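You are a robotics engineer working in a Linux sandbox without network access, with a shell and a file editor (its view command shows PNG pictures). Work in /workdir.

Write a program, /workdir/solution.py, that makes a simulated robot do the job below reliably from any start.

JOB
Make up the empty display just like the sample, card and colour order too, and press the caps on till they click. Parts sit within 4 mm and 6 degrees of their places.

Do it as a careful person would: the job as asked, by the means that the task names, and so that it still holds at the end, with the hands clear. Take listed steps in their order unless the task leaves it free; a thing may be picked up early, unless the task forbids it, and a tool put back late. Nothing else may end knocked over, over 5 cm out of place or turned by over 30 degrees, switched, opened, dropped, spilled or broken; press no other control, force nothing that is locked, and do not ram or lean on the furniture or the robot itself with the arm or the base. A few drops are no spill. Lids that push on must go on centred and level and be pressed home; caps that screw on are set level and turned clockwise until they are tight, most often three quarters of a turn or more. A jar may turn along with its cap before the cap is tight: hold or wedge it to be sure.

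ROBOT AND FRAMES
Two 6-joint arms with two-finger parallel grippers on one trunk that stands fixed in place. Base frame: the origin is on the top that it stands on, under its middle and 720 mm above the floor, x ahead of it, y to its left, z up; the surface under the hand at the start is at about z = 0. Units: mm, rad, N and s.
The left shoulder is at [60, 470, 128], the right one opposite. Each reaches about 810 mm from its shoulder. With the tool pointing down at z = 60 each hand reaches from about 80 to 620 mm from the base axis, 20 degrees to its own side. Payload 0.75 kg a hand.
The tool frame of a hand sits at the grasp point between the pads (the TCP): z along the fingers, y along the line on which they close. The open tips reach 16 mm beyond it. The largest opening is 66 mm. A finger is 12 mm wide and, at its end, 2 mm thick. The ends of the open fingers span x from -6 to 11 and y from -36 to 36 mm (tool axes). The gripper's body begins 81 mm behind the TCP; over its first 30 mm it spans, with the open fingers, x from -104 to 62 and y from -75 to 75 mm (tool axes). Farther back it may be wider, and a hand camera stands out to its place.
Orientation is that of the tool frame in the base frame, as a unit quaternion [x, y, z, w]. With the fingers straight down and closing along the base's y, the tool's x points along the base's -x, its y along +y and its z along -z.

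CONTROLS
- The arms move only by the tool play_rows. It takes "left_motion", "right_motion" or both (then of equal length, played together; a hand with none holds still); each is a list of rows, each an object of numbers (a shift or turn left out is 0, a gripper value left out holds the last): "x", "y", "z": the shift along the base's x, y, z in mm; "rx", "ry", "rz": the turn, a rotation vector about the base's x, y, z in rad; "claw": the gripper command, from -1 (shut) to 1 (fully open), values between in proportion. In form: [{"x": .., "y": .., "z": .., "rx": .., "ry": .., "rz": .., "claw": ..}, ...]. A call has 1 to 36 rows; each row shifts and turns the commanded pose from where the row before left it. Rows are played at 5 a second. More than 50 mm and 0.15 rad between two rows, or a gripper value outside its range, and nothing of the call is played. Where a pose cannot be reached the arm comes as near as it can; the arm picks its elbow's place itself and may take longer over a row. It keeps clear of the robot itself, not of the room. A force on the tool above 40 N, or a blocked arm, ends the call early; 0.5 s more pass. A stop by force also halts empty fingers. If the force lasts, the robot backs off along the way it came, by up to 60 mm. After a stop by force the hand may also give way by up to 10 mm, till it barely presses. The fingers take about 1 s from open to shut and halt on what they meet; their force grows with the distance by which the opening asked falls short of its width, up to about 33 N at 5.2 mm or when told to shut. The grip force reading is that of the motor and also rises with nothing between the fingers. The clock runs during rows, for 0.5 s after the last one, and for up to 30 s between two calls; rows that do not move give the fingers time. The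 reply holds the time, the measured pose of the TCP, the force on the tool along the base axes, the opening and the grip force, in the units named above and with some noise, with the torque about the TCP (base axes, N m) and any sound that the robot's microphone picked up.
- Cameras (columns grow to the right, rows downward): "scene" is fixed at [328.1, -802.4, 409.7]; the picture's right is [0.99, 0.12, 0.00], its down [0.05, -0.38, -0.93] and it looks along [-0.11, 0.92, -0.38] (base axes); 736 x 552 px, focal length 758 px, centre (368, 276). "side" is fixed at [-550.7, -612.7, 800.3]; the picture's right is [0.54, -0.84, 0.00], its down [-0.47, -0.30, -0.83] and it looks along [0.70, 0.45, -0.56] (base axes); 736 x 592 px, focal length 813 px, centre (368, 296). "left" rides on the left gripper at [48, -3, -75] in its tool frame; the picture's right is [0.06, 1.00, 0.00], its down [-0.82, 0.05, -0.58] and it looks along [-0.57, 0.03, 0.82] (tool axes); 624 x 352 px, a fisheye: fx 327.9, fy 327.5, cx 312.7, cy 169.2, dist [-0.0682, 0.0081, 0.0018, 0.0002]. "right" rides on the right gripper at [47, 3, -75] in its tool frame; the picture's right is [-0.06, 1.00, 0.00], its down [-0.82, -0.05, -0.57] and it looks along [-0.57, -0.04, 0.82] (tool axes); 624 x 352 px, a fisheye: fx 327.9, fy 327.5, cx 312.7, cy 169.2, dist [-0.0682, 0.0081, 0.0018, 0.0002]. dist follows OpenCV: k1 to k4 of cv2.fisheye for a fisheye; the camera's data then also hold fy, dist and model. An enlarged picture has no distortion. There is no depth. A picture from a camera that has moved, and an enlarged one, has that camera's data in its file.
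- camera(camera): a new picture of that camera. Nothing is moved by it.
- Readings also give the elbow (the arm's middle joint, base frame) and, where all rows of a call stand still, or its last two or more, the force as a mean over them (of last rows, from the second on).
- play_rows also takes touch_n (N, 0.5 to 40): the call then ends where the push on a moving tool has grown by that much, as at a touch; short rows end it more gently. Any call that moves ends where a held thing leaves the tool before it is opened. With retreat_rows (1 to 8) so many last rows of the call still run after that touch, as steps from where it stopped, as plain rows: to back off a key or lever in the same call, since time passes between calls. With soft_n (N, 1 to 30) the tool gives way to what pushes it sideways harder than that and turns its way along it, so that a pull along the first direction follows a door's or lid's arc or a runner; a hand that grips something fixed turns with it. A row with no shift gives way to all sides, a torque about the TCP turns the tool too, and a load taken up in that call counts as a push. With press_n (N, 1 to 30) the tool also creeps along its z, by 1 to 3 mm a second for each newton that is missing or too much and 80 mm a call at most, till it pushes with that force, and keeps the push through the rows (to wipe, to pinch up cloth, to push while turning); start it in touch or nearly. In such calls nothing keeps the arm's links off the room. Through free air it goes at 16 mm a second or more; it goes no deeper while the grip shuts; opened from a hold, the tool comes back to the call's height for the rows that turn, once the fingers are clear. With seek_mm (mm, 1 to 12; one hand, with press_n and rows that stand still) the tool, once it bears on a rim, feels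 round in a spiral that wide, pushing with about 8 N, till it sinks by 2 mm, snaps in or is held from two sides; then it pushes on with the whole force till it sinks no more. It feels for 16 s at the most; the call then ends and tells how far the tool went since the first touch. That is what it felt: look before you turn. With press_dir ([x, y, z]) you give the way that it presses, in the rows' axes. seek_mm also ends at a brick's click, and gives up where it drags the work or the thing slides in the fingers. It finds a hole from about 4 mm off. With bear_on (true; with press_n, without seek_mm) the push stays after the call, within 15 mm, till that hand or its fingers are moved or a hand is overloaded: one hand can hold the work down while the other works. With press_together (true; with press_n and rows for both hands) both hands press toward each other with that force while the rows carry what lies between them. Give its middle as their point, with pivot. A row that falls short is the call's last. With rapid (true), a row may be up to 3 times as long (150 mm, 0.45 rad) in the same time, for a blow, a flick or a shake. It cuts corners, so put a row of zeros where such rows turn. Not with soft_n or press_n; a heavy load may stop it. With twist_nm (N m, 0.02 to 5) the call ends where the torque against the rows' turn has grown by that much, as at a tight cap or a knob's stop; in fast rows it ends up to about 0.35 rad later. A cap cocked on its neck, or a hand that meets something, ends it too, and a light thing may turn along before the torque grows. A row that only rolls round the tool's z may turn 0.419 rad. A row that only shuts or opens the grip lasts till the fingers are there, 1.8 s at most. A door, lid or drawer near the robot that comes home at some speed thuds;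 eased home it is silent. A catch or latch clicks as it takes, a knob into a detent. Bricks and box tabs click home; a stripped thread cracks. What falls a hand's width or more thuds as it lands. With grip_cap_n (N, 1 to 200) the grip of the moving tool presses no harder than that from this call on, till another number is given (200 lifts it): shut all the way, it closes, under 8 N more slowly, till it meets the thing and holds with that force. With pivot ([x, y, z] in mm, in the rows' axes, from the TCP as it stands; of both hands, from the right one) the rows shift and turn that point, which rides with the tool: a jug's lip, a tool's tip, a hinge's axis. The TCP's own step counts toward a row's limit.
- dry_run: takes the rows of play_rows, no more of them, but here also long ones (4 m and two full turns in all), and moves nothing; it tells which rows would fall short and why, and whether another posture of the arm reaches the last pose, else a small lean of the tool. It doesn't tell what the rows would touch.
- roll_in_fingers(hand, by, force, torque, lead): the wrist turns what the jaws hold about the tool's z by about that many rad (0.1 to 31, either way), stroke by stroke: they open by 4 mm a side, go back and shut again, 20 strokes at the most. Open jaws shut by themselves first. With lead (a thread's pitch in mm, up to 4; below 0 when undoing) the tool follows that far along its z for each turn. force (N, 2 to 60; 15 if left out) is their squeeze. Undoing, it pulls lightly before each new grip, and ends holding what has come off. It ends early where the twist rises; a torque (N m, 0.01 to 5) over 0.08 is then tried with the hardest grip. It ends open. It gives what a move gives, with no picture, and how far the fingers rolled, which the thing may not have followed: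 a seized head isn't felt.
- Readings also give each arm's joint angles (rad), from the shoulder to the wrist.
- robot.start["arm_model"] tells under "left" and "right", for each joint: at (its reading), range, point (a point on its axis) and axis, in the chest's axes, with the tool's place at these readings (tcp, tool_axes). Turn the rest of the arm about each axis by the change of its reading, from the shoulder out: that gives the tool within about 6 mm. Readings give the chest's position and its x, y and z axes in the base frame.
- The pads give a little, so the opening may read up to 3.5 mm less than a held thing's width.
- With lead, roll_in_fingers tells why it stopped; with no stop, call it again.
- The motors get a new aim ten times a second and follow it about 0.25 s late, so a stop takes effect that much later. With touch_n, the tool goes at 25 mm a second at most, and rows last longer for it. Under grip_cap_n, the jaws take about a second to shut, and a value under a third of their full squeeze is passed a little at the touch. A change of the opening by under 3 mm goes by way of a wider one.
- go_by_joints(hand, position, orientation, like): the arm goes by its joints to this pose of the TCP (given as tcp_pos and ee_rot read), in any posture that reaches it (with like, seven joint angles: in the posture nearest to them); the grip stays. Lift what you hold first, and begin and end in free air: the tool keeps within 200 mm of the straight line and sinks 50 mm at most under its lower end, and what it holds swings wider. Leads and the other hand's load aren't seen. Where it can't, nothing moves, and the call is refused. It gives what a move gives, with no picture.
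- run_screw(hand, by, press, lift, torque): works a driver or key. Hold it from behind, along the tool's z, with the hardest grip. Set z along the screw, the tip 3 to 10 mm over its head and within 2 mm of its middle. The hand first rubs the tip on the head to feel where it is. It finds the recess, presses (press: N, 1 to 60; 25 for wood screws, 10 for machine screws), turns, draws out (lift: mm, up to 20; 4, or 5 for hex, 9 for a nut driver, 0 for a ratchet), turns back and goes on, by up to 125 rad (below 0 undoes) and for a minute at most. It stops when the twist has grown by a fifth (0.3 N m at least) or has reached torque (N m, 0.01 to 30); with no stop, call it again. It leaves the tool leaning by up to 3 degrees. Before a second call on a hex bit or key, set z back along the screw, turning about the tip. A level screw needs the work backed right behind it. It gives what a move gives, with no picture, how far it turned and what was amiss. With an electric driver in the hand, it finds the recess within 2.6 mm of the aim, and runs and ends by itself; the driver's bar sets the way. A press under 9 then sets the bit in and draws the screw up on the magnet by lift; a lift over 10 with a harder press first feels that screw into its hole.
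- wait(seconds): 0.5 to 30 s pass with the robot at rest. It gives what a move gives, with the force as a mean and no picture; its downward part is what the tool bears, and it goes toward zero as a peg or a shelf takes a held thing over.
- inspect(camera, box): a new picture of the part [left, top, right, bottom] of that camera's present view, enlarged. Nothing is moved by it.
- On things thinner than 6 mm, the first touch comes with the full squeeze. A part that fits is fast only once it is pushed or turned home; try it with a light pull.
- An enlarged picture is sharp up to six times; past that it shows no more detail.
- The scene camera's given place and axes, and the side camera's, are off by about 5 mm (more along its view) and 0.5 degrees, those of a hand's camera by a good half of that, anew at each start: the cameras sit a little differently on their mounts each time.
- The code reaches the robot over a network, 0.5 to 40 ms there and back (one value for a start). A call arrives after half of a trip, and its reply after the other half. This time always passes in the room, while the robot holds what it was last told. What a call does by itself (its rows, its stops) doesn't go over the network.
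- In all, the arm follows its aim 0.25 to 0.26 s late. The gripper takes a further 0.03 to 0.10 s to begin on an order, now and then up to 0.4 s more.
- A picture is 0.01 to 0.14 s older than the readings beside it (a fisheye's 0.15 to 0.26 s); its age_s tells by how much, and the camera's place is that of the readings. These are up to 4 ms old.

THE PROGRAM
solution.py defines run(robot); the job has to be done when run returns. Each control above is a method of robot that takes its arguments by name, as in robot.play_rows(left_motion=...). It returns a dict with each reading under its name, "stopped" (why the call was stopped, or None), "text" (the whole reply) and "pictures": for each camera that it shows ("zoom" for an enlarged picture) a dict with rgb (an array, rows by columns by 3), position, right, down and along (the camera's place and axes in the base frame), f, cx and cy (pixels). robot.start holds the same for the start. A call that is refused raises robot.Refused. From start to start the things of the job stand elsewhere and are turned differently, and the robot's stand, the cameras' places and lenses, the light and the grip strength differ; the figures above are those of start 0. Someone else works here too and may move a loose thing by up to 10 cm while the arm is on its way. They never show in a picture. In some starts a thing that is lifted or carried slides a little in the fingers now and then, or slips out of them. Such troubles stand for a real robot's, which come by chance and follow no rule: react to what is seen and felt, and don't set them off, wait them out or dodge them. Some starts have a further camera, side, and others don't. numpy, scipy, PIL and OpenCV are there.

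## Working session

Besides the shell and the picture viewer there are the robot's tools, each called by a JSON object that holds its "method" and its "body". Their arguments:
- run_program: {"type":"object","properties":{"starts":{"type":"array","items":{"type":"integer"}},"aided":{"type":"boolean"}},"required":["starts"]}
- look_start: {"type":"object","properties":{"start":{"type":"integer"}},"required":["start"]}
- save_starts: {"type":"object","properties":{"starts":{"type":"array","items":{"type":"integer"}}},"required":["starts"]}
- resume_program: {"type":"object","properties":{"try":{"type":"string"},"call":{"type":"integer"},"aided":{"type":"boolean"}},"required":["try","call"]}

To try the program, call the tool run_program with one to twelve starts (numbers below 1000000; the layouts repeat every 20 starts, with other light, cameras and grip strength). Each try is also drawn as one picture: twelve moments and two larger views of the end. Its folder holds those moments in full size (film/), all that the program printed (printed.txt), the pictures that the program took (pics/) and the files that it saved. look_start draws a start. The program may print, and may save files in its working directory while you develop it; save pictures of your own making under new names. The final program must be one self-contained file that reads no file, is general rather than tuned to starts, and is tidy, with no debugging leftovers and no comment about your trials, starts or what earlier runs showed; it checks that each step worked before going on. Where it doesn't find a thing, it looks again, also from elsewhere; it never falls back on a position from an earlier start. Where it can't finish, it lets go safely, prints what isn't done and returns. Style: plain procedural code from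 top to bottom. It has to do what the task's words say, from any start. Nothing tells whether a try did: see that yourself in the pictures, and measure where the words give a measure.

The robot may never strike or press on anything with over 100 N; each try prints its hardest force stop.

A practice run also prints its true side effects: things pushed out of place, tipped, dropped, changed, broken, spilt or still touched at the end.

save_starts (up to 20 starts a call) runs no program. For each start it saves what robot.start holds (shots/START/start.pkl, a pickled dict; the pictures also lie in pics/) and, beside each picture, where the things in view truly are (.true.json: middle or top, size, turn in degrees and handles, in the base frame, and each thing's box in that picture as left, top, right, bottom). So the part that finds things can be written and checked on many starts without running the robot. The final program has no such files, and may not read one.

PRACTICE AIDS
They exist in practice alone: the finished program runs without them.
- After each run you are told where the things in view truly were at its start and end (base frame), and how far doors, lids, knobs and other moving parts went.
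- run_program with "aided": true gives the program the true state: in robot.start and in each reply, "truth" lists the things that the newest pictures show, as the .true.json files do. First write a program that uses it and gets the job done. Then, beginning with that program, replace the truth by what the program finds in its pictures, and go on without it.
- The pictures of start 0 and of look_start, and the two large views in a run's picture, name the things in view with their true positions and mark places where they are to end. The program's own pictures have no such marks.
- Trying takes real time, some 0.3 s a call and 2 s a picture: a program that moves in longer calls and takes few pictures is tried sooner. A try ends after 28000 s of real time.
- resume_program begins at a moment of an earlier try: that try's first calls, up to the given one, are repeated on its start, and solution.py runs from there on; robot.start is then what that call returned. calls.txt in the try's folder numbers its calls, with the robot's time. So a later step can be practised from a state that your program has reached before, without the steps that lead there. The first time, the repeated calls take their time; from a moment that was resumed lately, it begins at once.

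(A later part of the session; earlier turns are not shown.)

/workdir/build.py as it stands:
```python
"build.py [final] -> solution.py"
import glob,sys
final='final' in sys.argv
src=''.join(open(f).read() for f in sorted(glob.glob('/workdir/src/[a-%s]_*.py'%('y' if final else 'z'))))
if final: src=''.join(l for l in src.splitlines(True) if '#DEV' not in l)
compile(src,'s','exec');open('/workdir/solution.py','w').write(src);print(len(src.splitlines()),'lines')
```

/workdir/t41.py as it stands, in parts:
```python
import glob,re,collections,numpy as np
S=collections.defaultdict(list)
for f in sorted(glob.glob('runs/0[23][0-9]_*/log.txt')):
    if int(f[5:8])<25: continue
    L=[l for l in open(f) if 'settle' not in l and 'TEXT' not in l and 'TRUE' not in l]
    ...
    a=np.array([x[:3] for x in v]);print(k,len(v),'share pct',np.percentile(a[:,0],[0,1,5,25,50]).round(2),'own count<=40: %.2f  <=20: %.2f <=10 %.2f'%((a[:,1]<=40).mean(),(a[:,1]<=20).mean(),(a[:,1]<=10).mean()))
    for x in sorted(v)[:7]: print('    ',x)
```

```bash
cd /workdir && awk '/PLAN tube 3/{p=1} /PLAN tube 4/{p=0} p' runs/032_start62102/log.txt | grep -v 'settle\|TEXT\| block \| cap \|rack\|holder' | cut -c1-150 | head -90; for r in 027 029 032; do echo $r $(cat runs/${r}_*/log.txt | grep -c 'BLOCKED tube') $(cat runs/${r}_*/log.txt | grep -c 'BLOCKED .* cap') $(cat runs/${r}_*/log.txt | grep -c 'BLOCKED card') $(ls -d runs/${r}_* | wc -l); done
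```

```text
[114 205s] PLAN tube 3 0.01 0.01 left 10.00 [-1.44 -3.57 88.44]
[116 209s]   fit tube 3 0.78 109 [ 0.01 -0.03  0.05 -0.07  0.02 -0.  ]
[119 212s]   fit tube 3 0.67 131 [ 0.1   0.05 -0.1   0.72 -0.5   0.  ]
[121 216s] gripped tube 3 20.20
[127 229s]   wider 0.57 233 ()
[127 229s]   held tube 3 0.57 233 [-1.42 -0.5   1.25 -1.07 -0.01 -0.01]
[135 239s]   held tube 3 0.78 289 [-0.03 -0.11 -0.14 -0.08 -0.06  0.  ]
[138 243s] dip from [ 1.13 -0.41  4.13]
[139 245s] dip to [ 1.21  0.42 -1.41]
[139 245s] BLOCKED tube 3 0 0 0 drift [ 0.54 -0.33]
[144 249s]   held tube 3 0.74 294 [-0.23 -0.27  0.05 -0.22  0.18  0.  ]
[149 256s] dip from [0.32 0.32 4.47]
[150 258s] dip to [-1.16  2.07 -3.76]
[151 260s] dip to [ 0.75  3.04 -4.21]
[151 260s] BLOCKED tube 3 0 0.70 0.20 drift [1.68 0.12]
[157 266s]   held tube 3 0.75 288 [-0.54 -1.18  0.13 -0.89  0.39  0.01]
[160 270s] dip from [ 0.15 -2.67  4.48]
[161 272s] dip to [-0.13 -2.91 -0.17]
[161 272s] BLOCKED tube 3 0 -0.70 -0.20 drift [ 0.76 -0.51]
[167 278s]   held tube 3 0.75 287 [-0.29 -1.08  0.1  -0.83  0.24  0.01]
[171 283s] dip from [ 0.98 -0.87  6.19]
[172 285s] dip to [ 0.5   0.93 -3.47]
[173 287s] dip to [ 3.13  1.84 -3.86]
[173 287s] BLOCKED tube 3 0.70 0 0.10 drift [ 2.   -0.87]
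[178 292s]   held tube 3 0.78 283 [-1.47 -3.97  0.04 -2.97  1.08  0.03]
[180 295s] dip from [-1.27 -1.98  5.39]
[181 297s] dip to [-0.93 -1.01 -0.08]
[181 297s] BLOCKED tube 3 -0.70 0 -0.10 drift [ 1.52 -1.08]
[187 303s]   held tube 3 0.74 282 [-0.35 -1.03  0.09 -0.79  0.26  0.01]
[187 303s] dip from [-0.5  -1.11  3.08]
[188 306s] dip to [-1.19  1.2  -3.78]
[189 307s] dip to [ 0.28  1.21 -3.93]
[189 307s] BLOCKED tube 3 0 1.50 0.20 drift [ 1.5  -1.29]
[195 314s]   held tube 3 0.76 279 [-0.31  0.07  0.05  0.06  0.26  0.  ]
[198 318s] dip from [-0.88 -1.95  3.05]
[199 320s] dip to [ 0.85 -1.73 -0.36]
[199 320s] BLOCKED tube 3 0 -1.50 -0.20 drift [ 1.66 -1.67]
[200 321s] TROUBLE the tube 3 does not go in
[242 431s] watch right 1.85 [255.  50. 225.] 380.00
[245 434s]   held tube 3 0.77 331 [-0.11  1.32 -4.64  0.86  0.13 -0.  ]
[251 441s]   held tube 3 0.75 314 [-0.03  0.09 -0.24  0.07  0.03 -0.  ]
[256 448s] dip from [ 0.87 -0.37  4.25]
[257 450s] dip to [ 0.68  0.52 -1.69]
[258 452s] dip to [ 4.43  1.67 -4.23]
[258 452s] BLOCKED tube 3 0 0 0 drift [ 2.   -1.19]
[265 459s]   held tube 3 0.79 298 [-1.89 -4.13  0.28 -2.96  1.28 -0.01]
[270 465s] dip from [-1.39 -0.64  4.19]
[271 467s] dip to [-2.66  1.03 -9.78]
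[271 467s] going in [-2.13 -1.63 16.22 -0.12  0.56 -0.16]
[272 469s] going in [-1.19 -1.05  6.84 -0.13  0.53 -0.42]
[273 470s] going in [-1.53 -1.02  2.99 -0.1   0.32  0.03]
[279 476s]   fit tube 3 0.85 212 [ 0.13  0.07 -0.57 -0.01  0.   -0.  ]
[279 476s] SITS tube 3 [ 0.13  0.09 -0.57] 0.01
027 15 1 8 12
029 26 3 13 12
032 29 2 1 12
```

```bash
cd /workdir && sed "s/if int(f\[5:8\])<25: continue/if f[5:8] not in sys.argv[1:]: continue/; s/^import glob/import sys,glob/; s/sorted(v)\[:7\]/sorted(v)[:2]/" t41.py > t45.py && echo OLD && python3 t45.py 027 029 | grep -v narrow | grep share && echo NEW && python3 t45.py 032 | grep -A2 "'held'\|'in'\|'after'" | grep -v '^--'
```

```text
OLD
('cap', 'held') 197 share pct [0.57 0.58 0.63 0.72 0.78] own count<=40: 0.00  <=20: 0.00 <=10 0.00
('card', 'held') 151 share pct [0.72 0.72 0.76 0.84 0.88] own count<=40: 0.12  <=20: 0.02 <=10 0.01
('cone', 'after') 48 share pct [0.59 0.61 0.73 0.79 0.84] own count<=40: 0.00  <=20: 0.00 <=10 0.00
('cone', 'held') 192 share pct [0.65 0.7  0.73 0.81 0.88] own count<=40: 0.11  <=20: 0.03 <=10 0.01
('cone', 'in') 96 share pct [0.35 0.44 0.65 0.77 0.85] own count<=40: 0.03  <=20: 0.00 <=10 0.00
('tube', 'held') 233 share pct [0.49 0.51 0.57 0.67 0.72] own count<=40: 0.00  <=20: 0.00 <=10 0.00
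NEW
('cap', 'held') 98 share pct [0.61 0.63 0.66 0.73 0.79] own count<=40: 0.00  <=20: 0.00 <=10 0.00
     (0.61, 164, 0.91, '032_start60202', '403', 'white cap')
     (0.63, 281, 0.95, '032_start62102', '470', 'brown cap')
('card', 'held') 52 share pct [0.78 0.78 0.81 0.87 0.92] own count<=40: 0.02  <=20: 0.00 <=10 0.00
     (0.78, 58, 0.47, '032_start61616', '530', 'card')
     (0.78, 128, 0.83, '032_start61212', '520', 'card')
('cone', 'after') 48 share pct [0.62 0.64 0.73 0.81 0.85] own count<=40: 0.00  <=20: 0.00 <=10 0.00
     (0.62, 283, 0.99, '032_start61818', '275', 'white cone')
     (0.67, 299, 0.86, '032_start60202', '229', 'brown cone')
('cone', 'held') 96 share pct [0.56 0.67 0.73 0.79 0.85] own count<=40: 0.10  <=20: 0.00 <=10 0.00
     (0.56, 250, 0.87, '032_start61010', '314', 'green cone')
     (0.68, 320, 0.62, '032_start61212', '286', 'white cone')
('cone', 'in') 48 share pct [0.46 0.52 0.63 0.83 0.9 ] own count<=40: 0.00  <=20: 0.00 <=10 0.00
     (0.46, 197, 0.92, '032_start60202', '223', 'brown cone')
     (0.58, 212, 0.94, '032_start61818', '266', 'white cone')
('tube', 'held') 127 share pct [0.49 0.5  0.56 0.66 0.73] own count<=40: 0.00  <=20: 0.00 <=10 0.00
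     (0.49, 290, 0.93, '032_start61313', '137', 'tube 3')
     (0.5, 331, 1.0, '032_start61212', '189', 'tube 4')
```

```bash
cd /workdir && python3 build.py final && python3 lint.py | grep -v "^shadows"; cp solution.py solution_033.py; diff solution_030.py solution.py; grep -n 'open(\|pickle\|truth\|import os' solution.py
```

```text
1770 lines
unused globals {'run'}
longest 128 over 130: 0 over 140: []
[]
blank runs []
986c986
<     It avoids the places from which it looked in vain.
---
>     It avoids the places from which it looked in vain, and those from which a round part has other things behind it.
1010a1011,1014
>         if skip != 'card':
>             rays = X - view['C'][:3, 3]
>             behind = X + rays * ((BLOCK_TOP + 4 - X[:, 2:]) / rays[:, 2:]).clip(0, 1)
>             cost[k] += 1.5 * np.mean(~in_sight(view, behind, skip, 3, through_tubes=False))
1279c1283,1284
< SLIDES = [(7, 0, 0), (-7, 0, 0), (0, -7, 0)] + [(0, down, angle) for down in (0, 8, 16, 24) for angle in (0, .17, -.17)]
---
> SLIDES = ([(7, 0, 0), (-7, 0, 0), (0, -7, 0), (0, 0, .34), (0, 0, -.34)]
>           + [(0, down, angle) for down in (0, 8, 16, 24) for angle in (0, .17, -.17)])
1291a1297,1301
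> def confirm(name, views, spread, frame=None):
>     """The same from all the views or else from the first and nearest alone, since a pale part may not show in the others."""
>     return any(measure(name, chosen, spread, frame, least=.45) for chosen in (views, views[:1]))
> 
> 
1316c1326
<     if found['share'] < (.55 if card else .25):
---
>     if found['share'] < (.55 if card or views[0]['hand'] != hand else .25):
1349c1359
<         if found['count'] > 40 and found['share'] > (.42 if found['count'] > 250 else .6):
---
>         if found['count'] > (20 if part['kind'] == 'cone' else 40) and found['share'] > (.42 if found['count'] > 250 else .6):
1534,1535c1544,1546
<     if measure(cone['name'], views, IN_TUBE, cone['T'] @ shift(z=CONE_LENGTH / 2), least=.5):
<         arm['hold'] = inv(true_tool(hand)) @ cone['T']
---
>     if not confirm(cone['name'], views, IN_TUBE, cone['T'] @ shift(z=CONE_LENGTH / 2)) or np.linalg.norm(tip_miss(cone)) > 7:
>         raise Trouble(f"the {cone['name']} is not seen in its tube")
>     arm['hold'] = inv(true_tool(hand)) @ cone['T']
1578c1589
<     part['done'] = measure(name, display_views(hand, part, grip_place(part)), LET_GO[part['kind']], least=.45) and sits(part)
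---
>     part['done'] = confirm(name, display_views(hand, part, grip_place(part)), LET_GO[part['kind']]) and sits(part)
1639c1650
<         rise(hand, 60, learn=False)
---
>         rise(hand, 80, learn=False)
```

{"method": "run_program", "body": {"starts": [70000,70101,70203,70304,70405,70506,70607,70708,70809,70910,71011,71116]}}

```text
start 70000: the program ran to its end; ended at 972 s after 584 calls; force stops 0; side effects: none; picture: runs/033_start70000/film.png
truly, at the start (base frame, mm): display block middle [231.0, -107.0, 17.0], turned -160.0 degrees; header card middle [496.0, 111.0, 79.0], turned -75.0 degrees; clear tube middle [255.0, 204.0, 52.0], turned -68.0 degrees; brown cone middle [347.0, -237.0, 48.0], turned -88.0 degrees; clear tube middle [274.0, 158.0, 52.0], turned -68.0 degrees; pink cone middle [297.0, -239.0, 48.0], turned -88.0 degrees; clear tube middle [302.0, 223.0, 52.0], turned -68.0 degrees; white cone middle [349.0, -287.0, 48.0], turned -88.0 degrees; clear tube middle [320.0, 176.0, 52.0], turned -68.0 degrees; green cone middle [299.0, -289.0, 48.0], turned -88.0 degrees; brown cap middle [444.0, -262.0, 8.0], turned -12.0 degrees; pink cap middle [397.0, 29.0, 8.0], turned 20.0 degrees; white cap middle [401.0, -157.0, 8.0], turned 87.0 degrees; green cap middle [135.0, -215.0, 8.0], turned 154.0 degrees; cone rack middle [323.0, -263.0, 14.0], turned -88.0 degrees; tube rack middle [288.0, 190.0, 15.0], turned -68.0 degrees
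truly, at the end (base frame, mm): display block middle [231.0, -107.0, 17.0], turned -160.0 degrees; header card middle [241.0, -135.0, 81.0], turned -160.0 degrees; clear tube middle [290.0, -68.0, 55.0], turned 143.0 degrees; brown cone middle [289.0, -69.0, 54.0], turned 158.0 degrees; clear tube middle [247.0, -84.0, 55.0], turned 136.0 degrees; pink cone middle [248.0, -84.0, 54.0], turned 146.0 degrees; clear tube middle [204.0, -100.0, 55.0], turned 117.0 degrees; white cone middle [204.0, -100.0, 54.0], turned 174.0 degrees; clear tube middle [161.0, -116.0, 55.0], turned 110.0 degrees; green cone middle [160.0, -116.0, 54.0], turned 166.0 degrees; brown cap middle [290.0, -68.0, 97.0], turned 52.0 degrees; pink cap middle [247.0, -84.0, 97.0], turned 19.0 degrees; white cap middle [204.0, -100.0, 97.0], turned -104.0 degrees; green cap middle [161.0, -116.0, 97.0], turned -17.0 degrees; cone rack middle [320.0, -265.0, 14.0], turned -89.0 degrees; tube rack middle [287.0, 191.0, 15.0], turned -68.0 degrees
Looking again: the white cap is not where it was.
The display is made up.

start 70101: the program ran to its end; ended at 958 s after 573 calls; force stops 0; side effects: none; picture: runs/033_start70101/film.png
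truly, at the start (base frame, mm): display block middle [117.0, 238.0, 17.0], turned 47.0 degrees; header card middle [469.0, 159.0, 79.0], turned -86.0 degrees; clear tube middle [265.0, 313.0, 52.0], turned -94.0 degrees; brown cone middle [426.0, -166.0, 48.0], turned -96.0 degrees; clear tube middle [261.0, 263.0, 52.0], turned -94.0 degrees; pink cone middle [377.0, -161.0, 48.0], turned -96.0 degrees; clear tube middle [315.0, 309.0, 52.0], turned -94.0 degrees; white cone middle [421.0, -216.0, 48.0], turned -96.0 degrees; clear tube middle [311.0, 259.0, 52.0], turned -94.0 degrees; green cone middle [372.0, -211.0, 48.0], turned -96.0 degrees; brown cap middle [337.0, 113.0, 8.0], turned 105.0 degrees; pink cap middle [349.0, 178.0, 8.0], turned -85.0 degrees; white cap middle [285.0, -268.0, 8.0], turned 10.0 degrees; green cap middle [382.0, 64.0, 8.0], turned 91.0 degrees; cone rack middle [399.0, -189.0, 14.0], turned -96.0 degrees; tube rack middle [288.0, 286.0, 15.0], turned -94.0 degrees
truly, at the end (base frame, mm): display block middle [117.0, 238.0, 17.0], turned 48.0 degrees; header card middle [96.0, 257.0, 81.0], turned 48.0 degrees; clear tube middle [144.0, 245.0, 55.0], turned -13.0 degrees; brown cone middle [83.0, 176.0, 54.0], turned 32.0 degrees; clear tube middle [82.0, 177.0, 55.0], turned -108.0 degrees; pink cone middle [113.0, 211.0, 54.0], turned 59.0 degrees; clear tube middle [176.0, 278.0, 55.0], turned -124.0 degrees; white cone middle [145.0, 245.0, 54.0], turned -165.0 degrees; clear tube middle [113.0, 210.0, 55.0], turned -137.0 degrees; green cone middle [175.0, 277.0, 54.0], turned -1.0 degrees; brown cap middle [82.0, 177.0, 97.0], turned 65.0 degrees; pink cap middle [113.0, 210.0, 97.0], turned -106.0 degrees; white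 cap middle [144.0, 245.0, 97.0], turned 154.0 degrees; green cap middle [176.0, 278.0, 97.0], turned -165.0 degrees; tube rack middle [286.0, 287.0, 15.0], turned -95.0 degrees
The display is made up.

start 70203: the program ran to its end; ended at 804 s after 509 calls; force stops 0; side effects: none; picture: runs/033_start70203/film.png
truly, at the start (base frame, mm): display block middle [200.0, -156.0, 17.0], turned 77.0 degrees; header card middle [402.0, 172.0, 79.0], turned -70.0 degrees; clear tube middle [220.0, 139.0, 52.0], turned -60.0 degrees; brown cone middle [417.0, -305.0, 48.0], turned -88.0 degrees; clear tube middle [246.0, 96.0, 52.0], turned -60.0 degrees; pink cone middle [367.0, -307.0, 48.0], turned -88.0 degrees; clear tube middle [264.0, 164.0, 52.0], turned -60.0 degrees; white cone middle [419.0, -355.0, 48.0], turned -88.0 degrees; clear tube middle [289.0, 121.0, 52.0], turned -60.0 degrees; green cone middle [369.0, -357.0, 48.0], turned -88.0 degrees; brown cap middle [335.0, -74.0, 8.0], turned 50.0 degrees; pink cap middle [404.0, -458.0, 8.0], turned -62.0 degrees; white cap middle [268.0, 5.0, 8.0], turned -131.0 degrees; green cap middle [118.0, 43.0, 8.0], turned -112.0 degrees; tube rack middle [255.0, 130.0, 15.0], turned -60.0 degrees; card holder middle [400.0, 171.0, 12.0], turned -70.0 degrees
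truly, at the end (base frame, mm): display block middle [200.0, -156.0, 17.0], turned 77.0 degrees; header card middle [174.0, -150.0, 81.0], turned 77.0 degrees; clear tube middle [201.0, -228.0, 55.0], turned 44.0 degrees; brown cone middle [201.0, -227.0, 54.0], turned -55.0 degrees; clear tube middle [211.0, -182.0, 55.0], turned 85.0 degrees; pink cone middle [210.0, -183.0, 54.0], turned -37.0 degrees; clear tube middle [220.0, -137.0, 55.0], turned -64.0 degrees; white cone middle [220.0, -137.0, 54.0], turned -20.0 degrees; clear tube middle [231.0, -92.0, 55.0], turned -84.0 degrees; green cone middle [231.0, -92.0, 54.0], turned 109.0 degrees; brown cap middle [201.0, -228.0, 97.0], turned 57.0 degrees; pink cap middle [211.0, -182.0, 97.0], turned 23.0 degrees; white cap middle [220.0, -137.0, 97.0], turned -142.0 degrees; green cap middle [231.0, -92.0, 97.0], turned -67.0 degrees; cone rack middle [389.0, -332.0, 14.0], turned -89.0 degrees
The display is made up.

start 70304: the program ran to its end; ended at 789 s after 491 calls; force stops 0; side effects: none; picture: runs/033_start70304/film.png
truly, at the start (base frame, mm): display block middle [424.0, 1.0, 17.0], turned -19.0 degrees; header card middle [397.0, 195.0, 79.0], turned -88.0 degrees; clear tube middle [256.0, 231.0, 52.0], turned -116.0 degrees; brown cone middle [365.0, -191.0, 48.0], turned -60.0 degrees; clear tube middle [234.0, 186.0, 52.0], turned -116.0 degrees; pink cone middle [322.0, -216.0, 48.0], turned -60.0 degrees; clear tube middle [301.0, 209.0, 52.0], turned -116.0 degrees; white cone middle [390.0, -235.0, 48.0], turned -60.0 degrees; clear tube middle [279.0, 164.0, 52.0], turned -116.0 degrees; green cone middle [346.0, -259.0, 48.0], turned -60.0 degrees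; brown cap middle [285.0, -109.0, 8.0], turned -169.0 degrees; pink cap middle [231.0, -333.0, 8.0], turned -79.0 degrees; white cap middle [221.0, -61.0, 8.0], turned 123.0 degrees; green cap middle [139.0, -236.0, 8.0], turned -114.0 degrees; cone rack middle [356.0, -225.0, 14.0], turned -60.0 degrees; card holder middle [395.0, 195.0, 12.0], turned -88.0 degrees
truly, at the end (base frame, mm): display block middle [424.0, 1.0, 17.0], turned -19.0 degrees; header card middle [434.0, 30.0, 81.0], turned -19.0 degrees; clear tube middle [440.0, -22.0, 55.0], turned 155.0 degrees; brown cone middle [355.0, 7.0, 54.0], turned 80.0 degrees; clear tube middle [354.0, 8.0, 55.0], turned 105.0 degrees; pink cone middle [397.0, -7.0, 54.0], turned 156.0 degrees; clear tube middle [484.0, -36.0, 55.0], turned 116.0 degrees; white cone middle [440.0, -21.0, 54.0], turned 44.0 degrees; clear tube middle [397.0, -7.0, 55.0], turned 104.0 degrees; green cone middle [484.0, -36.0, 54.0], turned 70.0 degrees; brown cap middle [354.0, 8.0, 97.0], turned -2.0 degrees; pink cap middle [397.0, -7.0, 97.0], turned 141.0 degrees; white cap middle [440.0, -22.0, 97.0], turned -111.0 degrees; green cap middle [484.0, -36.0, 97.0], turned 21.0 degrees; cone rack middle [352.0, -228.0, 14.0], turned -61.0 degrees; tube rack middle [264.0, 201.0, 15.0], turned -116.0 degrees
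The display is made up.

start 70405: the program ran to its end; ended at 866 s after 536 calls; force stops 0; side effects: none; picture: runs/033_start70405/film.png
truly, at the start (base frame, mm): display block middle [358.0, 10.0, 17.0], turned 33.0 degrees; header card middle [408.0, 225.0, 79.0], turned -92.0 degrees; clear tube middle [251.0, 296.0, 52.0], turned -87.0 degrees; brown cone middle [464.0, -131.0, 48.0], turned -65.0 degrees; clear tube middle [254.0, 246.0, 52.0], turned -87.0 degrees; pink cone middle [419.0, -152.0, 48.0], turned -65.0 degrees; clear tube middle [301.0, 298.0, 52.0], turned -87.0 degrees; white cone middle [485.0, -176.0, 48.0], turned -65.0 degrees; clear tube middle [304.0, 248.0, 52.0], turned -87.0 degrees; green cone middle [440.0, -197.0, 48.0], turned -65.0 degrees; brown cap middle [165.0, 6.0, 8.0], turned -21.0 degrees; pink cap middle [103.0, -1.0, 8.0], turned -87.0 degrees; white cap middle [346.0, -225.0, 8.0], turned 56.0 degrees; green cap middle [281.0, -261.0, 8.0], turned 33.0 degrees; cone rack middle [452.0, -164.0, 14.0], turned -65.0 degrees; card holder middle [405.0, 225.0, 12.0], turned -92.0 degrees
truly, at the end (base frame, mm): display block middle [358.0, 11.0, 17.0], turned 33.0 degrees; header card middle [343.0, 33.0, 81.0], turned 33.0 degrees; clear tube middle [308.0, -40.0, 55.0], turned 56.0 degrees; brown cone middle [309.0, -40.0, 54.0], turned -55.0 degrees; clear tube middle [348.0, -15.0, 55.0], turned 29.0 degrees; pink cone middle [348.0, -14.0, 54.0], turned 82.0 degrees; clear tube middle [385.0, 10.0, 55.0], turned -115.0 degrees; white cone middle [385.0, 10.0, 54.0], turned -58.0 degrees; clear tube middle [424.0, 35.0, 55.0], turned -97.0 degrees; green cone middle [424.0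, 35.0, 54.0], turned 99.0 degrees; brown cap middle [308.0, -40.0, 97.0], turned 91.0 degrees; pink cap middle [348.0, -15.0, 97.0], turned 33.0 degrees; white cap middle [385.0, 10.0, 97.0], turned -143.0 degrees; green cap middle [424.0, 35.0, 97.0], turned -167.0 degrees; tube rack middle [273.0, 275.0, 15.0], turned -87.0 degrees; card holder middle [403.0, 226.0, 12.0], turned -92.0 degrees
The display is made up.

start 70506: the program ran to its end; ended at 1003 s after 614 calls; force stops 0; side effects: none; picture: runs/033_start70506/film.png
truly, at the start (base frame, mm): display block middle [452.0, 16.0, 17.0], turned -88.0 degrees; header card middle [440.0, 253.0, 79.0], turned -72.0 degrees; clear tube middle [238.0, 179.0, 52.0], turned -90.0 degrees; brown cone middle [341.0, -68.0, 48.0], turned -85.0 degrees; clear tube middle [238.0, 129.0, 52.0], turned -90.0 degrees; pink cone middle [291.0, -72.0, 48.0], turned -85.0 degrees; clear tube middle [288.0, 178.0, 52.0], turned -90.0 degrees; white cone middle [345.0, -118.0, 48.0], turned -85.0 degrees; clear tube middle [288.0, 128.0, 52.0], turned -90.0 degrees; green cone middle [295.0, -122.0, 48.0], turned -85.0 degrees; brown cap middle [149.0, 70.0, 8.0], turned -129.0 degrees; pink cap middle [424.0, -150.0, 8.0], turned 116.0 degrees; white cap middle [497.0, -243.0, 8.0], turned 102.0 degrees; green cap middle [217.0, -14.0, 8.0], turned 54.0 degrees; tube rack middle [263.0, 154.0, 15.0], turned -90.0 degrees; cone rack middle [318.0, -95.0, 14.0], turned -85.0 degrees
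truly, at the end (base frame, mm): display block middle [452.0, 16.0, 17.0], turned -88.0 degrees; header card middle [479.0, 17.0, 81.0], turned -88.0 degrees; clear tube middle [434.0, 85.0, 55.0], turned -81.0 degrees; brown cone middle [434.0, 86.0, 54.0], turned -70.0 degrees; clear tube middle [435.0, 39.0, 55.0], turned 40.0 degrees; pink cone middle [436.0, 39.0, 54.0], turned -71.0 degrees; clear tube middle [436.0, -8.0, 55.0], turned 121.0 degrees; white cone middle [434.0, -9.0, 54.0], turned 179.0 degrees; clear tube middle [438.0, -53.0, 55.0], turned -114.0 degrees; green cone middle [438.0, -54.0, 54.0], turned 141.0 degrees; brown cap middle [434.0, 85.0, 97.0], turned 30.0 degrees; pink cap middle [435.0, 39.0, 97.0], turned 43.0 degrees; white cap middle [436.0, -8.0, 97.0], turned 124.0 degrees; green cap middle [438.0, -53.0, 97.0], turned -106.0 degrees; card holder middle [438.0, 252.0, 12.0], turned -72.0 degrees
Looking again: the card does not go into its slot.
The display is made up.

start 70607: the program ran to its end; ended at 868 s after 532 calls; force stops 0; side effects: none; picture: runs/033_start70607/film.png
truly, at the start (base frame, mm): display block middle [237.0, -13.0, 17.0], turned 178.0 degrees; header card middle [434.0, 231.0, 79.0], turned -114.0 degrees; clear tube middle [188.0, 146.0, 52.0], turned -93.0 degrees; brown cone middle [435.0, -161.0, 48.0], turned -93.0 degrees; clear tube middle [185.0, 96.0, 52.0], turned -93.0 degrees; pink cone middle [385.0, -158.0, 48.0], turned -93.0 degrees; clear tube middle [238.0, 144.0, 52.0], turned -93.0 degrees; white cone middle [432.0, -211.0, 48.0], turned -93.0 degrees; clear tube middle [235.0, 94.0, 52.0], turned -93.0 degrees; green cone middle [382.0,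 -208.0, 48.0], turned -93.0 degrees; brown cap middle [403.0, 58.0, 8.0], turned -14.0 degrees; pink cap middle [213.0, -100.0, 8.0], turned -65.0 degrees; white cap middle [244.0, -253.0, 8.0], turned 135.0 degrees; green cap middle [347.0, 114.0, 8.0], turned 127.0 degrees; tube rack middle [212.0, 120.0, 15.0], turned -93.0 degrees; cone rack middle [409.0, -185.0, 14.0], turned -93.0 degrees
truly, at the end (base frame, mm): display block middle [236.0, -12.0, 17.0], turned 178.0 degrees; header card middle [236.0, -39.0, 81.0], turned 178.0 degrees; clear tube middle [306.0, 2.0, 55.0], turned -97.0 degrees; brown cone middle [307.0, 2.0, 54.0], turned 45.0 degrees; clear tube middle [260.0, 3.0, 55.0], turned 23.0 degrees; pink cone middle [260.0, 4.0, 54.0], turned 56.0 degrees; clear tube middle [214.0, 5.0, 55.0], turned 170.0 degrees; white cone middle [214.0, 6.0, 54.0], turned 82.0 degrees; clear tube middle [168.0, 7.0, 55.0], turned -103.0 degrees; green cone middle [167.0, 6.0, 54.0], turned 61.0 degrees; brown cap middle [306.0, 2.0, 97.0], turned 25.0 degrees; pink cap middle [260.0, 3.0, 97.0], turned -65.0 degrees; white cap middle [214.0, 5.0, 97.0], turned -47.0 degrees; green cap middle [168.0, 7.0, 97.0], turned 144.0 degrees; card holder middle [428.0, 234.0, 12.0], turned -114.0 degrees
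The display is made up.

start 70708: the program ran to its end; ended at 916 s after 578 calls; force stops 0; side effects: none; picture: runs/033_start70708/film.png
truly, at the start (base frame, mm): display block middle [230.0, -54.0, 17.0], turned -63.0 degrees; header card middle [394.0, 57.0, 79.0], turned -95.0 degrees; clear tube middle [122.0, 198.0, 52.0], turned -63.0 degrees; brown cone middle [276.0, -223.0, 48.0], turned -100.0 degrees; clear tube middle [145.0, 154.0, 52.0], turned -63.0 degrees; pink cone middle [227.0, -215.0, 48.0], turned -100.0 degrees; clear tube middle [167.0, 221.0, 52.0], turned -63.0 degrees; white cone middle [268.0, -272.0, 48.0], turned -100.0 degrees; clear tube middle [189.0, 176.0, 52.0], turned -63.0 degrees; green cone middle [218.0, -264.0, 48.0], turned -100.0 degrees; brown cap middle [46.0, -206.0, 8.0], turned 84.0 degrees; pink cap middle [367.0, -163.0, 8.0], turned 76.0 degrees; white cap middle [50.0, -106.0, 8.0], turned 19.0 degrees; green cap middle [457.0, -233.0, 8.0], turned 153.0 degrees; card holder middle [391.0, 58.0, 12.0], turned -95.0 degrees; cone rack middle [247.0, -244.0, 14.0], turned -100.0 degrees
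truly, at the end (base frame, mm): display block middle [230.0, -54.0, 17.0], turned -63.0 degrees; header card middle [256.0, -40.0, 81.0], turned -63.0 degrees; clear tube middle [185.0, 1.0, 55.0], turned 152.0 degrees; brown cone middle [186.0, 1.0, 54.0], turned 80.0 degrees; clear tube middle [206.0, -40.0, 55.0], turned 151.0 degrees; pink cone middle [205.0, -40.0, 54.0], turned 63.0 degrees; clear tube middle [226.0, -82.0, 55.0], turned 151.0 degrees; white cone middle [226.0, -82.0, 54.0], turned 73.0 degrees; clear tube middle [247.0, -122.0, 55.0], turned 147.0 degrees; green cone middle [247.0, -123.0, 54.0], turned -74.0 degrees; brown cap middle [185.0, 1.0, 97.0], turned 119.0 degrees; pink cap middle [206.0, -40.0, 97.0], turned 101.0 degrees; white cap middle [226.0, -82.0, 97.0], turned 148.0 degrees; green cap middle [247.0, -122.0, 97.0], turned 137.0 degrees; cone rack middle [246.0, -245.0, 14.0], turned -101.0 degrees
The display is made up.

start 70809: the program ran to its end; ended at 862 s after 551 calls; force stops 0; side effects: none; picture: runs/033_start70809/film.png
truly, at the start (base frame, mm): display block middle [274.0, -25.0, 17.0], turned 4.0 degrees; header card middle [384.0, 210.0, 79.0], turned -80.0 degrees; clear tube middle [187.0, 244.0, 52.0], turned -70.0 degrees; brown cone middle [471.0, -135.0, 48.0], turned -78.0 degrees; clear tube middle [205.0, 197.0, 52.0], turned -70.0 degrees; pink cone middle [422.0, -145.0, 48.0], turned -78.0 degrees; clear tube middle [234.0, 262.0, 52.0], turned -70.0 degrees; white cone middle [482.0, -184.0, 48.0], turned -78.0 degrees; clear tube middle [252.0, 215.0, 52.0], turned -70.0 degrees; green cone middle [433.0, -194.0, 48.0], turned -78.0 degrees; brown cap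 middle [327.0, -359.0, 8.0], turned -129.0 degrees; pink cap middle [428.0, 69.0, 8.0], turned 84.0 degrees; white cap middle [67.0, -81.0, 8.0], turned -35.0 degrees; green cap middle [292.0, -167.0, 8.0], turned 23.0 degrees; card holder middle [382.0, 209.0, 12.0], turned -80.0 degrees; tube rack middle [219.0, 229.0, 15.0], turned -70.0 degrees
truly, at the end (base frame, mm): display block middle [274.0, -25.0, 17.0], turned 4.0 degrees; header card middle [272.0, 1.0, 81.0], turned 4.0 degrees; clear tube middle [206.0, -45.0, 55.0], turned 164.0 degrees; brown cone middle [207.0, -45.0, 54.0], turned -46.0 degrees; clear tube middle [252.0, -42.0, 55.0], turned -176.0 degrees; pink cone middle [252.0, -42.0, 54.0], turned -175.0 degrees; clear tube middle [298.0, -39.0, 55.0], turned 151.0 degrees; white cone middle [297.0, -38.0, 54.0], turned -54.0 degrees; clear tube middle [344.0, -36.0, 55.0], turned -178.0 degrees; green cone middle [344.0, -35.0, 54.0], turned 171.0 degrees; brown cap middle [206.0, -45.0, 97.0], turned -85.0 degrees; pink cap middle [252.0, -42.0, 97.0], turned 81.0 degrees; white cap middle [298.0, -39.0, 97.0], turned -143.0 degrees; green cap middle [344.0, -36.0, 97.0], turned -158.0 degrees; tube rack middle [218.0, 233.0, 15.0], turned -69.0 degrees
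The display is made up.

start 70910: the program ran to its end; ended at 790 s after 503 calls; force stops 0; side effects: none; picture: runs/033_start70910/film.png
truly, at the start (base frame, mm): display block middle [320.0, 115.0, 17.0], turned -44.0 degrees; header card middle [504.0, 256.0, 79.0], turned -77.0 degrees; clear tube middle [337.0, 356.0, 52.0], turned -106.0 degrees; brown cone middle [408.0, -175.0, 48.0], turned -103.0 degrees; clear tube middle [323.0, 308.0, 52.0], turned -106.0 degrees; pink cone middle [360.0, -163.0, 48.0], turned -103.0 degrees; clear tube middle [385.0, 342.0, 52.0], turned -106.0 degrees; white cone middle [397.0, -223.0, 48.0], turned -103.0 degrees; clear tube middle [371.0, 294.0, 52.0], turned -106.0 degrees; green cone middle [348.0, -212.0, 48.0], turned -103.0 degrees; brown cap middle [157.0, -133.0, 8.0], turned -99.0 degrees; pink cap middle [290.0, -219.0, 8.0], turned -174.0 degrees; white cap middle [333.0, -74.0, 8.0], turned -171.0 degrees; green cap middle [468.0, 101.0, 8.0], turned -85.0 degrees; cone rack middle [378.0, -193.0, 14.0], turned -103.0 degrees; tube rack middle [354.0, 325.0, 15.0], turned -106.0 degrees
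truly, at the end (base frame, mm): display block middle [320.0, 115.0, 17.0], turned -44.0 degrees; header card middle [340.0, 135.0, 81.0], turned -44.0 degrees; clear tube middle [326.0, 86.0, 55.0], turned -144.0 degrees; brown cone middle [261.0, 151.0, 54.0], turned -163.0 degrees; clear tube middle [260.0, 151.0, 55.0], turned -138.0 degrees; pink cone middle [293.0, 119.0, 54.0], turned 153.0 degrees; clear tube middle [358.0, 55.0, 55.0], turned -11.0 degrees; white cone middle [326.0, 87.0, 54.0], turned -169.0 degrees; clear tube middle [292.0, 120.0, 55.0], turned -118.0 degrees; green cone middle [357.0, 56.0, 54.0], turned 164.0 degrees; brown cap middle [260.0, 151.0, 97.0], turned 137.0 degrees; pink cap middle [292.0, 120.0, 97.0], turned 46.0 degrees; white cap middle [326.0, 86.0, 97.0], turned 148.0 degrees; green cap middle [358.0, 55.0, 97.0], turned -96.0 degrees; tube rack middle [350.0, 326.0, 15.0], turned -106.0 degrees
The display is made up.

start 71011: the program ran to its end; ended at 884 s after 546 calls; force stops 0; side effects: none; picture: runs/033_start71011/film.png
truly, at the start (base frame, mm): display block middle [397.0, -12.0, 17.0], turned 175.0 degrees; header card middle [462.0, 238.0, 79.0], turned -119.0 degrees; clear tube middle [258.0, 213.0, 52.0], turned -81.0 degrees; brown cone middle [336.0, -147.0, 48.0], turned -92.0 degrees; clear tube middle [266.0, 164.0, 52.0], turned -81.0 degrees; pink cone middle [286.0, -145.0, 48.0], turned -92.0 degrees; clear tube middle [308.0, 221.0, 52.0], turned -81.0 degrees; white cone middle [334.0, -197.0, 48.0], turned -92.0 degrees; clear tube middle [316.0, 172.0, 52.0], turned -81.0 degrees; green cone middle [284.0, -195.0, 48.0], turned -92.0 degrees; brown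 cap middle [283.0, 81.0, 8.0], turned 10.0 degrees; pink cap middle [219.0, -329.0, 8.0], turned 150.0 degrees; white cap middle [411.0, 132.0, 8.0], turned 35.0 degrees; green cap middle [149.0, -143.0, 8.0], turned -69.0 degrees; tube rack middle [287.0, 193.0, 15.0], turned -81.0 degrees; cone rack middle [310.0, -171.0, 14.0], turned -92.0 degrees
truly, at the end (base frame, mm): display block middle [397.0, -12.0, 17.0], turned 175.0 degrees; header card middle [394.0, -41.0, 81.0], turned 175.0 degrees; clear tube middle [467.0, -2.0, 55.0], turned 151.0 degrees; brown cone middle [466.0, -1.0, 54.0], turned 126.0 degrees; clear tube middle [421.0, 2.0, 55.0], turned 169.0 degrees; pink cone middle [421.0, 1.0, 54.0], turned 173.0 degrees; clear tube middle [376.0, 7.0, 55.0], turned 120.0 degrees; white cone middle [375.0, 6.0, 54.0], turned 136.0 degrees; clear tube middle [330.0, 10.0, 55.0], turned 123.0 degrees; green cone middle [329.0, 12.0, 54.0], turned 147.0 degrees; brown cap middle [467.0, -2.0, 97.0], turned 34.0 degrees; pink cap middle [421.0, 2.0, 97.0], turned -58.0 degrees; white cap middle [376.0, 7.0, 97.0], turned -3.0 degrees; green cap middle [330.0, 10.0, 97.0], turned 20.0 degrees; tube rack middle [285.0, 197.0, 15.0], turned -80.0 degrees
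The display is made up.

start 71116: the program ran to its end; ended at 975 s after 589 calls; force stops 0; side effects: none; picture: runs/033_start71116/film.png
truly, at the start (base frame, mm): display block middle [187.0, -13.0, 17.0], turned 141.0 degrees; header card middle [424.0, 199.0, 79.0], turned -114.0 degrees; clear tube middle [254.0, 215.0, 52.0], turned -104.0 degrees; brown cone middle [495.0, -244.0, 48.0], turned -125.0 degrees; clear tube middle [241.0, 167.0, 52.0], turned -104.0 degrees; pink cone middle [454.0, -215.0, 48.0], turned -125.0 degrees; clear tube middle [302.0, 203.0, 52.0], turned -104.0 degrees; white cone middle [466.0, -285.0, 48.0], turned -125.0 degrees; clear tube middle [290.0, 154.0, 52.0], turned -104.0 degrees; green cone middle [425.0, -256.0, 48.0], turned -125.0 degrees; brown cap middle [346.0, -91.0, 8.0], turned -133.0 degrees; pink cap middle [324.0, -146.0, 8.0], turned 116.0 degrees; white cap middle [436.0, -141.0, 8.0], turned -68.0 degrees; green cap middle [319.0, -239.0, 8.0], turned 79.0 degrees; tube rack middle [272.0, 185.0, 15.0], turned -104.0 degrees; card holder middle [422.0, 200.0, 12.0], turned -114.0 degrees
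truly, at the end (base frame, mm): display block middle [187.0, -13.0, 17.0], turned 140.0 degrees; header card middle [168.0, -34.0, 81.0], turned 140.0 degrees; clear tube middle [179.0, 14.0, 55.0], turned -112.0 degrees; brown cone middle [249.0, -45.0, 54.0], turned 32.0 degrees; clear tube middle [250.0, -46.0, 55.0], turned 28.0 degrees; pink cone middle [214.0, -17.0, 54.0], turned 56.0 degrees; clear tube middle [144.0, 44.0, 55.0], turned -111.0 degrees; white cone middle [180.0, 14.0, 54.0], turned 60.0 degrees; clear tube middle [215.0, -17.0, 55.0], turned 28.0 degrees; green cone middle [144.0, 44.0, 54.0], turned 64.0 degrees; brown cap middle [250.0, -46.0, 97.0], turned 11.0 degrees; pink cap middle [215.0, -17.0, 97.0], turned -33.0 degrees; white cap middle [179.0, 14.0, 97.0], turned 27.0 degrees; green cap middle [144.0, 44.0, 97.0], turned -38.0 degrees; tube rack middle [271.0, 186.0, 15.0], turned -105.0 degrees; cone rack middle [455.0, -252.0, 14.0], turned -125.0 degrees
The display is made up.
```

```bash
cd /workdir && cmp solution.py runs/033_start71116/solution.py && echo same-file && cat > /tmp/chk.py <<'EOF'
import numpy as np
# true end states from run 033: block (x,y,yaw), card (x,y,yaw), cones, caps (brown, pink, white, green)
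D={70000:((231,-107,-160),(241,-135,-160),[(289,-69),(248,-84),(204,-100),(160,-116)],[(290,-68),(247,-84),(204,-100),(161,-116)]),
70101:((117,238,48),(96,257,48),[(83,176),(113,211),(145,245),(175,277)],[(82,177),(113,210),(144,245),(176,278)]),
70203:((200,-156,77),(174,-150,77),[(201,-227),(210,-183),(220,-137),(231,-92)],[(201,-228),(211,-182),(220,-137),(231,-92)]),
70304:((424,1,-19),(434,30,-19),[(355,7),(397,-7),(440,-21),(484,-36)],[(354,8),(397,-7),(440,-22),(484,-36)]),
70405:((358,11,33),(343,33,33),[(309,-40),(348,-14),(385,10),(424,35)],[(308,-40),(348,-15),(385,10),(424,35)]),
70506:((452,16,-88),(479,17,-88),[(434,86),(436,39),(434,-9),(438,-54)],[(434,85),(435,39),(436,-8),(438,-53)]),
70607:((236,-12,178),(236,-39,178),[(307,2),(260,4),(214,6),(167,6)],[(306,2),(260,3),(214,5),(168,7)]),
70708:((230,-54,-63),(256,-40,-63),[(186,1),(205,-40),(226,-82),(247,-123)],[(185,1),(206,-40),(226,-82),(247,-122)]),
70809:((274,-25,4),(272,1,4),[(207,-45),(252,-42),(297,-38),(344,-35)],[(206,-45),(252,-42),(298,-39),(344,-36)]),
70910:((320,115,-44),(340,135,-44),[(261,151),(293,119),(326,87),(357,56)],[(260,151),(292,120),(326,86),(358,55)]),
71011:((397,-12,175),(394,-41,175),[(466,-1),(421,1),(375,6),(329,12)],[(467,-2),(421,2),(376,7),(330,10)]),
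71116:((187,-13,140),(168,-34,140),[(249,-45),(214,-17),(180,14),(144,44)],[(250,-46),(215,-17),(179,14),(144,44)])}
H=np.array([(x,-16) for x in(-69,-23,23,69)])
for s,(b,c,cones,caps) in D.items():
    a=np.radians(b[2]);R=np.array([[np.cos(a),-np.sin(a)],[np.sin(a),np.cos(a)]]);f=lambda P:(np.array(P,float)-b[:2])@R
    print(s,'card %.1f mm %d deg'%(np.linalg.norm(f(c[:2])-[0,28]),c[2]-b[2]),'cones %.1f'%np.linalg.norm(f(cones)-H,axis=1).max(),'caps %.1f'%np.linalg.norm(f(caps)-H,axis=1).max())
EOF
python3 /tmp/chk.py; ls runs/033_start70506/film runs/033_start70000/film | tr '\n' ' '
```

```text
same-file
70000 card 1.7 mm 0 deg cones 1.5 caps 0.5
70101 card 0.3 mm 0 deg cones 1.6 caps 1.2
70203 card 1.3 mm 0 deg cones 1.1 caps 1.5
70304 card 2.7 mm 0 deg cones 2.0 caps 0.7
70405 card 1.5 mm 0 deg cones 1.1 caps 1.0
70506 card 1.0 mm 0 deg cones 3.2 caps 0.9
70607 card 1.4 mm 0 deg cones 1.5 caps 0.7
70708 card 1.7 mm 0 deg cones 1.8 caps 1.0
70809 card 1.9 mm 0 deg cones 1.7 caps 0.8
70910 card 0.6 mm 0 deg cones 1.8 caps 1.6
71011 card 1.2 mm 0 deg cones 2.2 caps 1.2
71116 card 1.1 mm 0 deg cones 1.7 caps 1.5
runs/033_start70000/film: 00_0s.png 01_35s.png 02_104s.png 03_139s.png 04_178s.png 05_251s.png 06_314s.png 07_432s.png 08_539s.png 09_668s.png 10_921s.png 11_972s.png  runs/033_start70506/film: 00_0s.png 01_34s.png 02_104s.png 03_132s.png 04_191s.png 05_240s.png 06_334s.png 07_413s.png 08_567s.png 09_703s.png 10_919s.png 11_1003s.png 
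```

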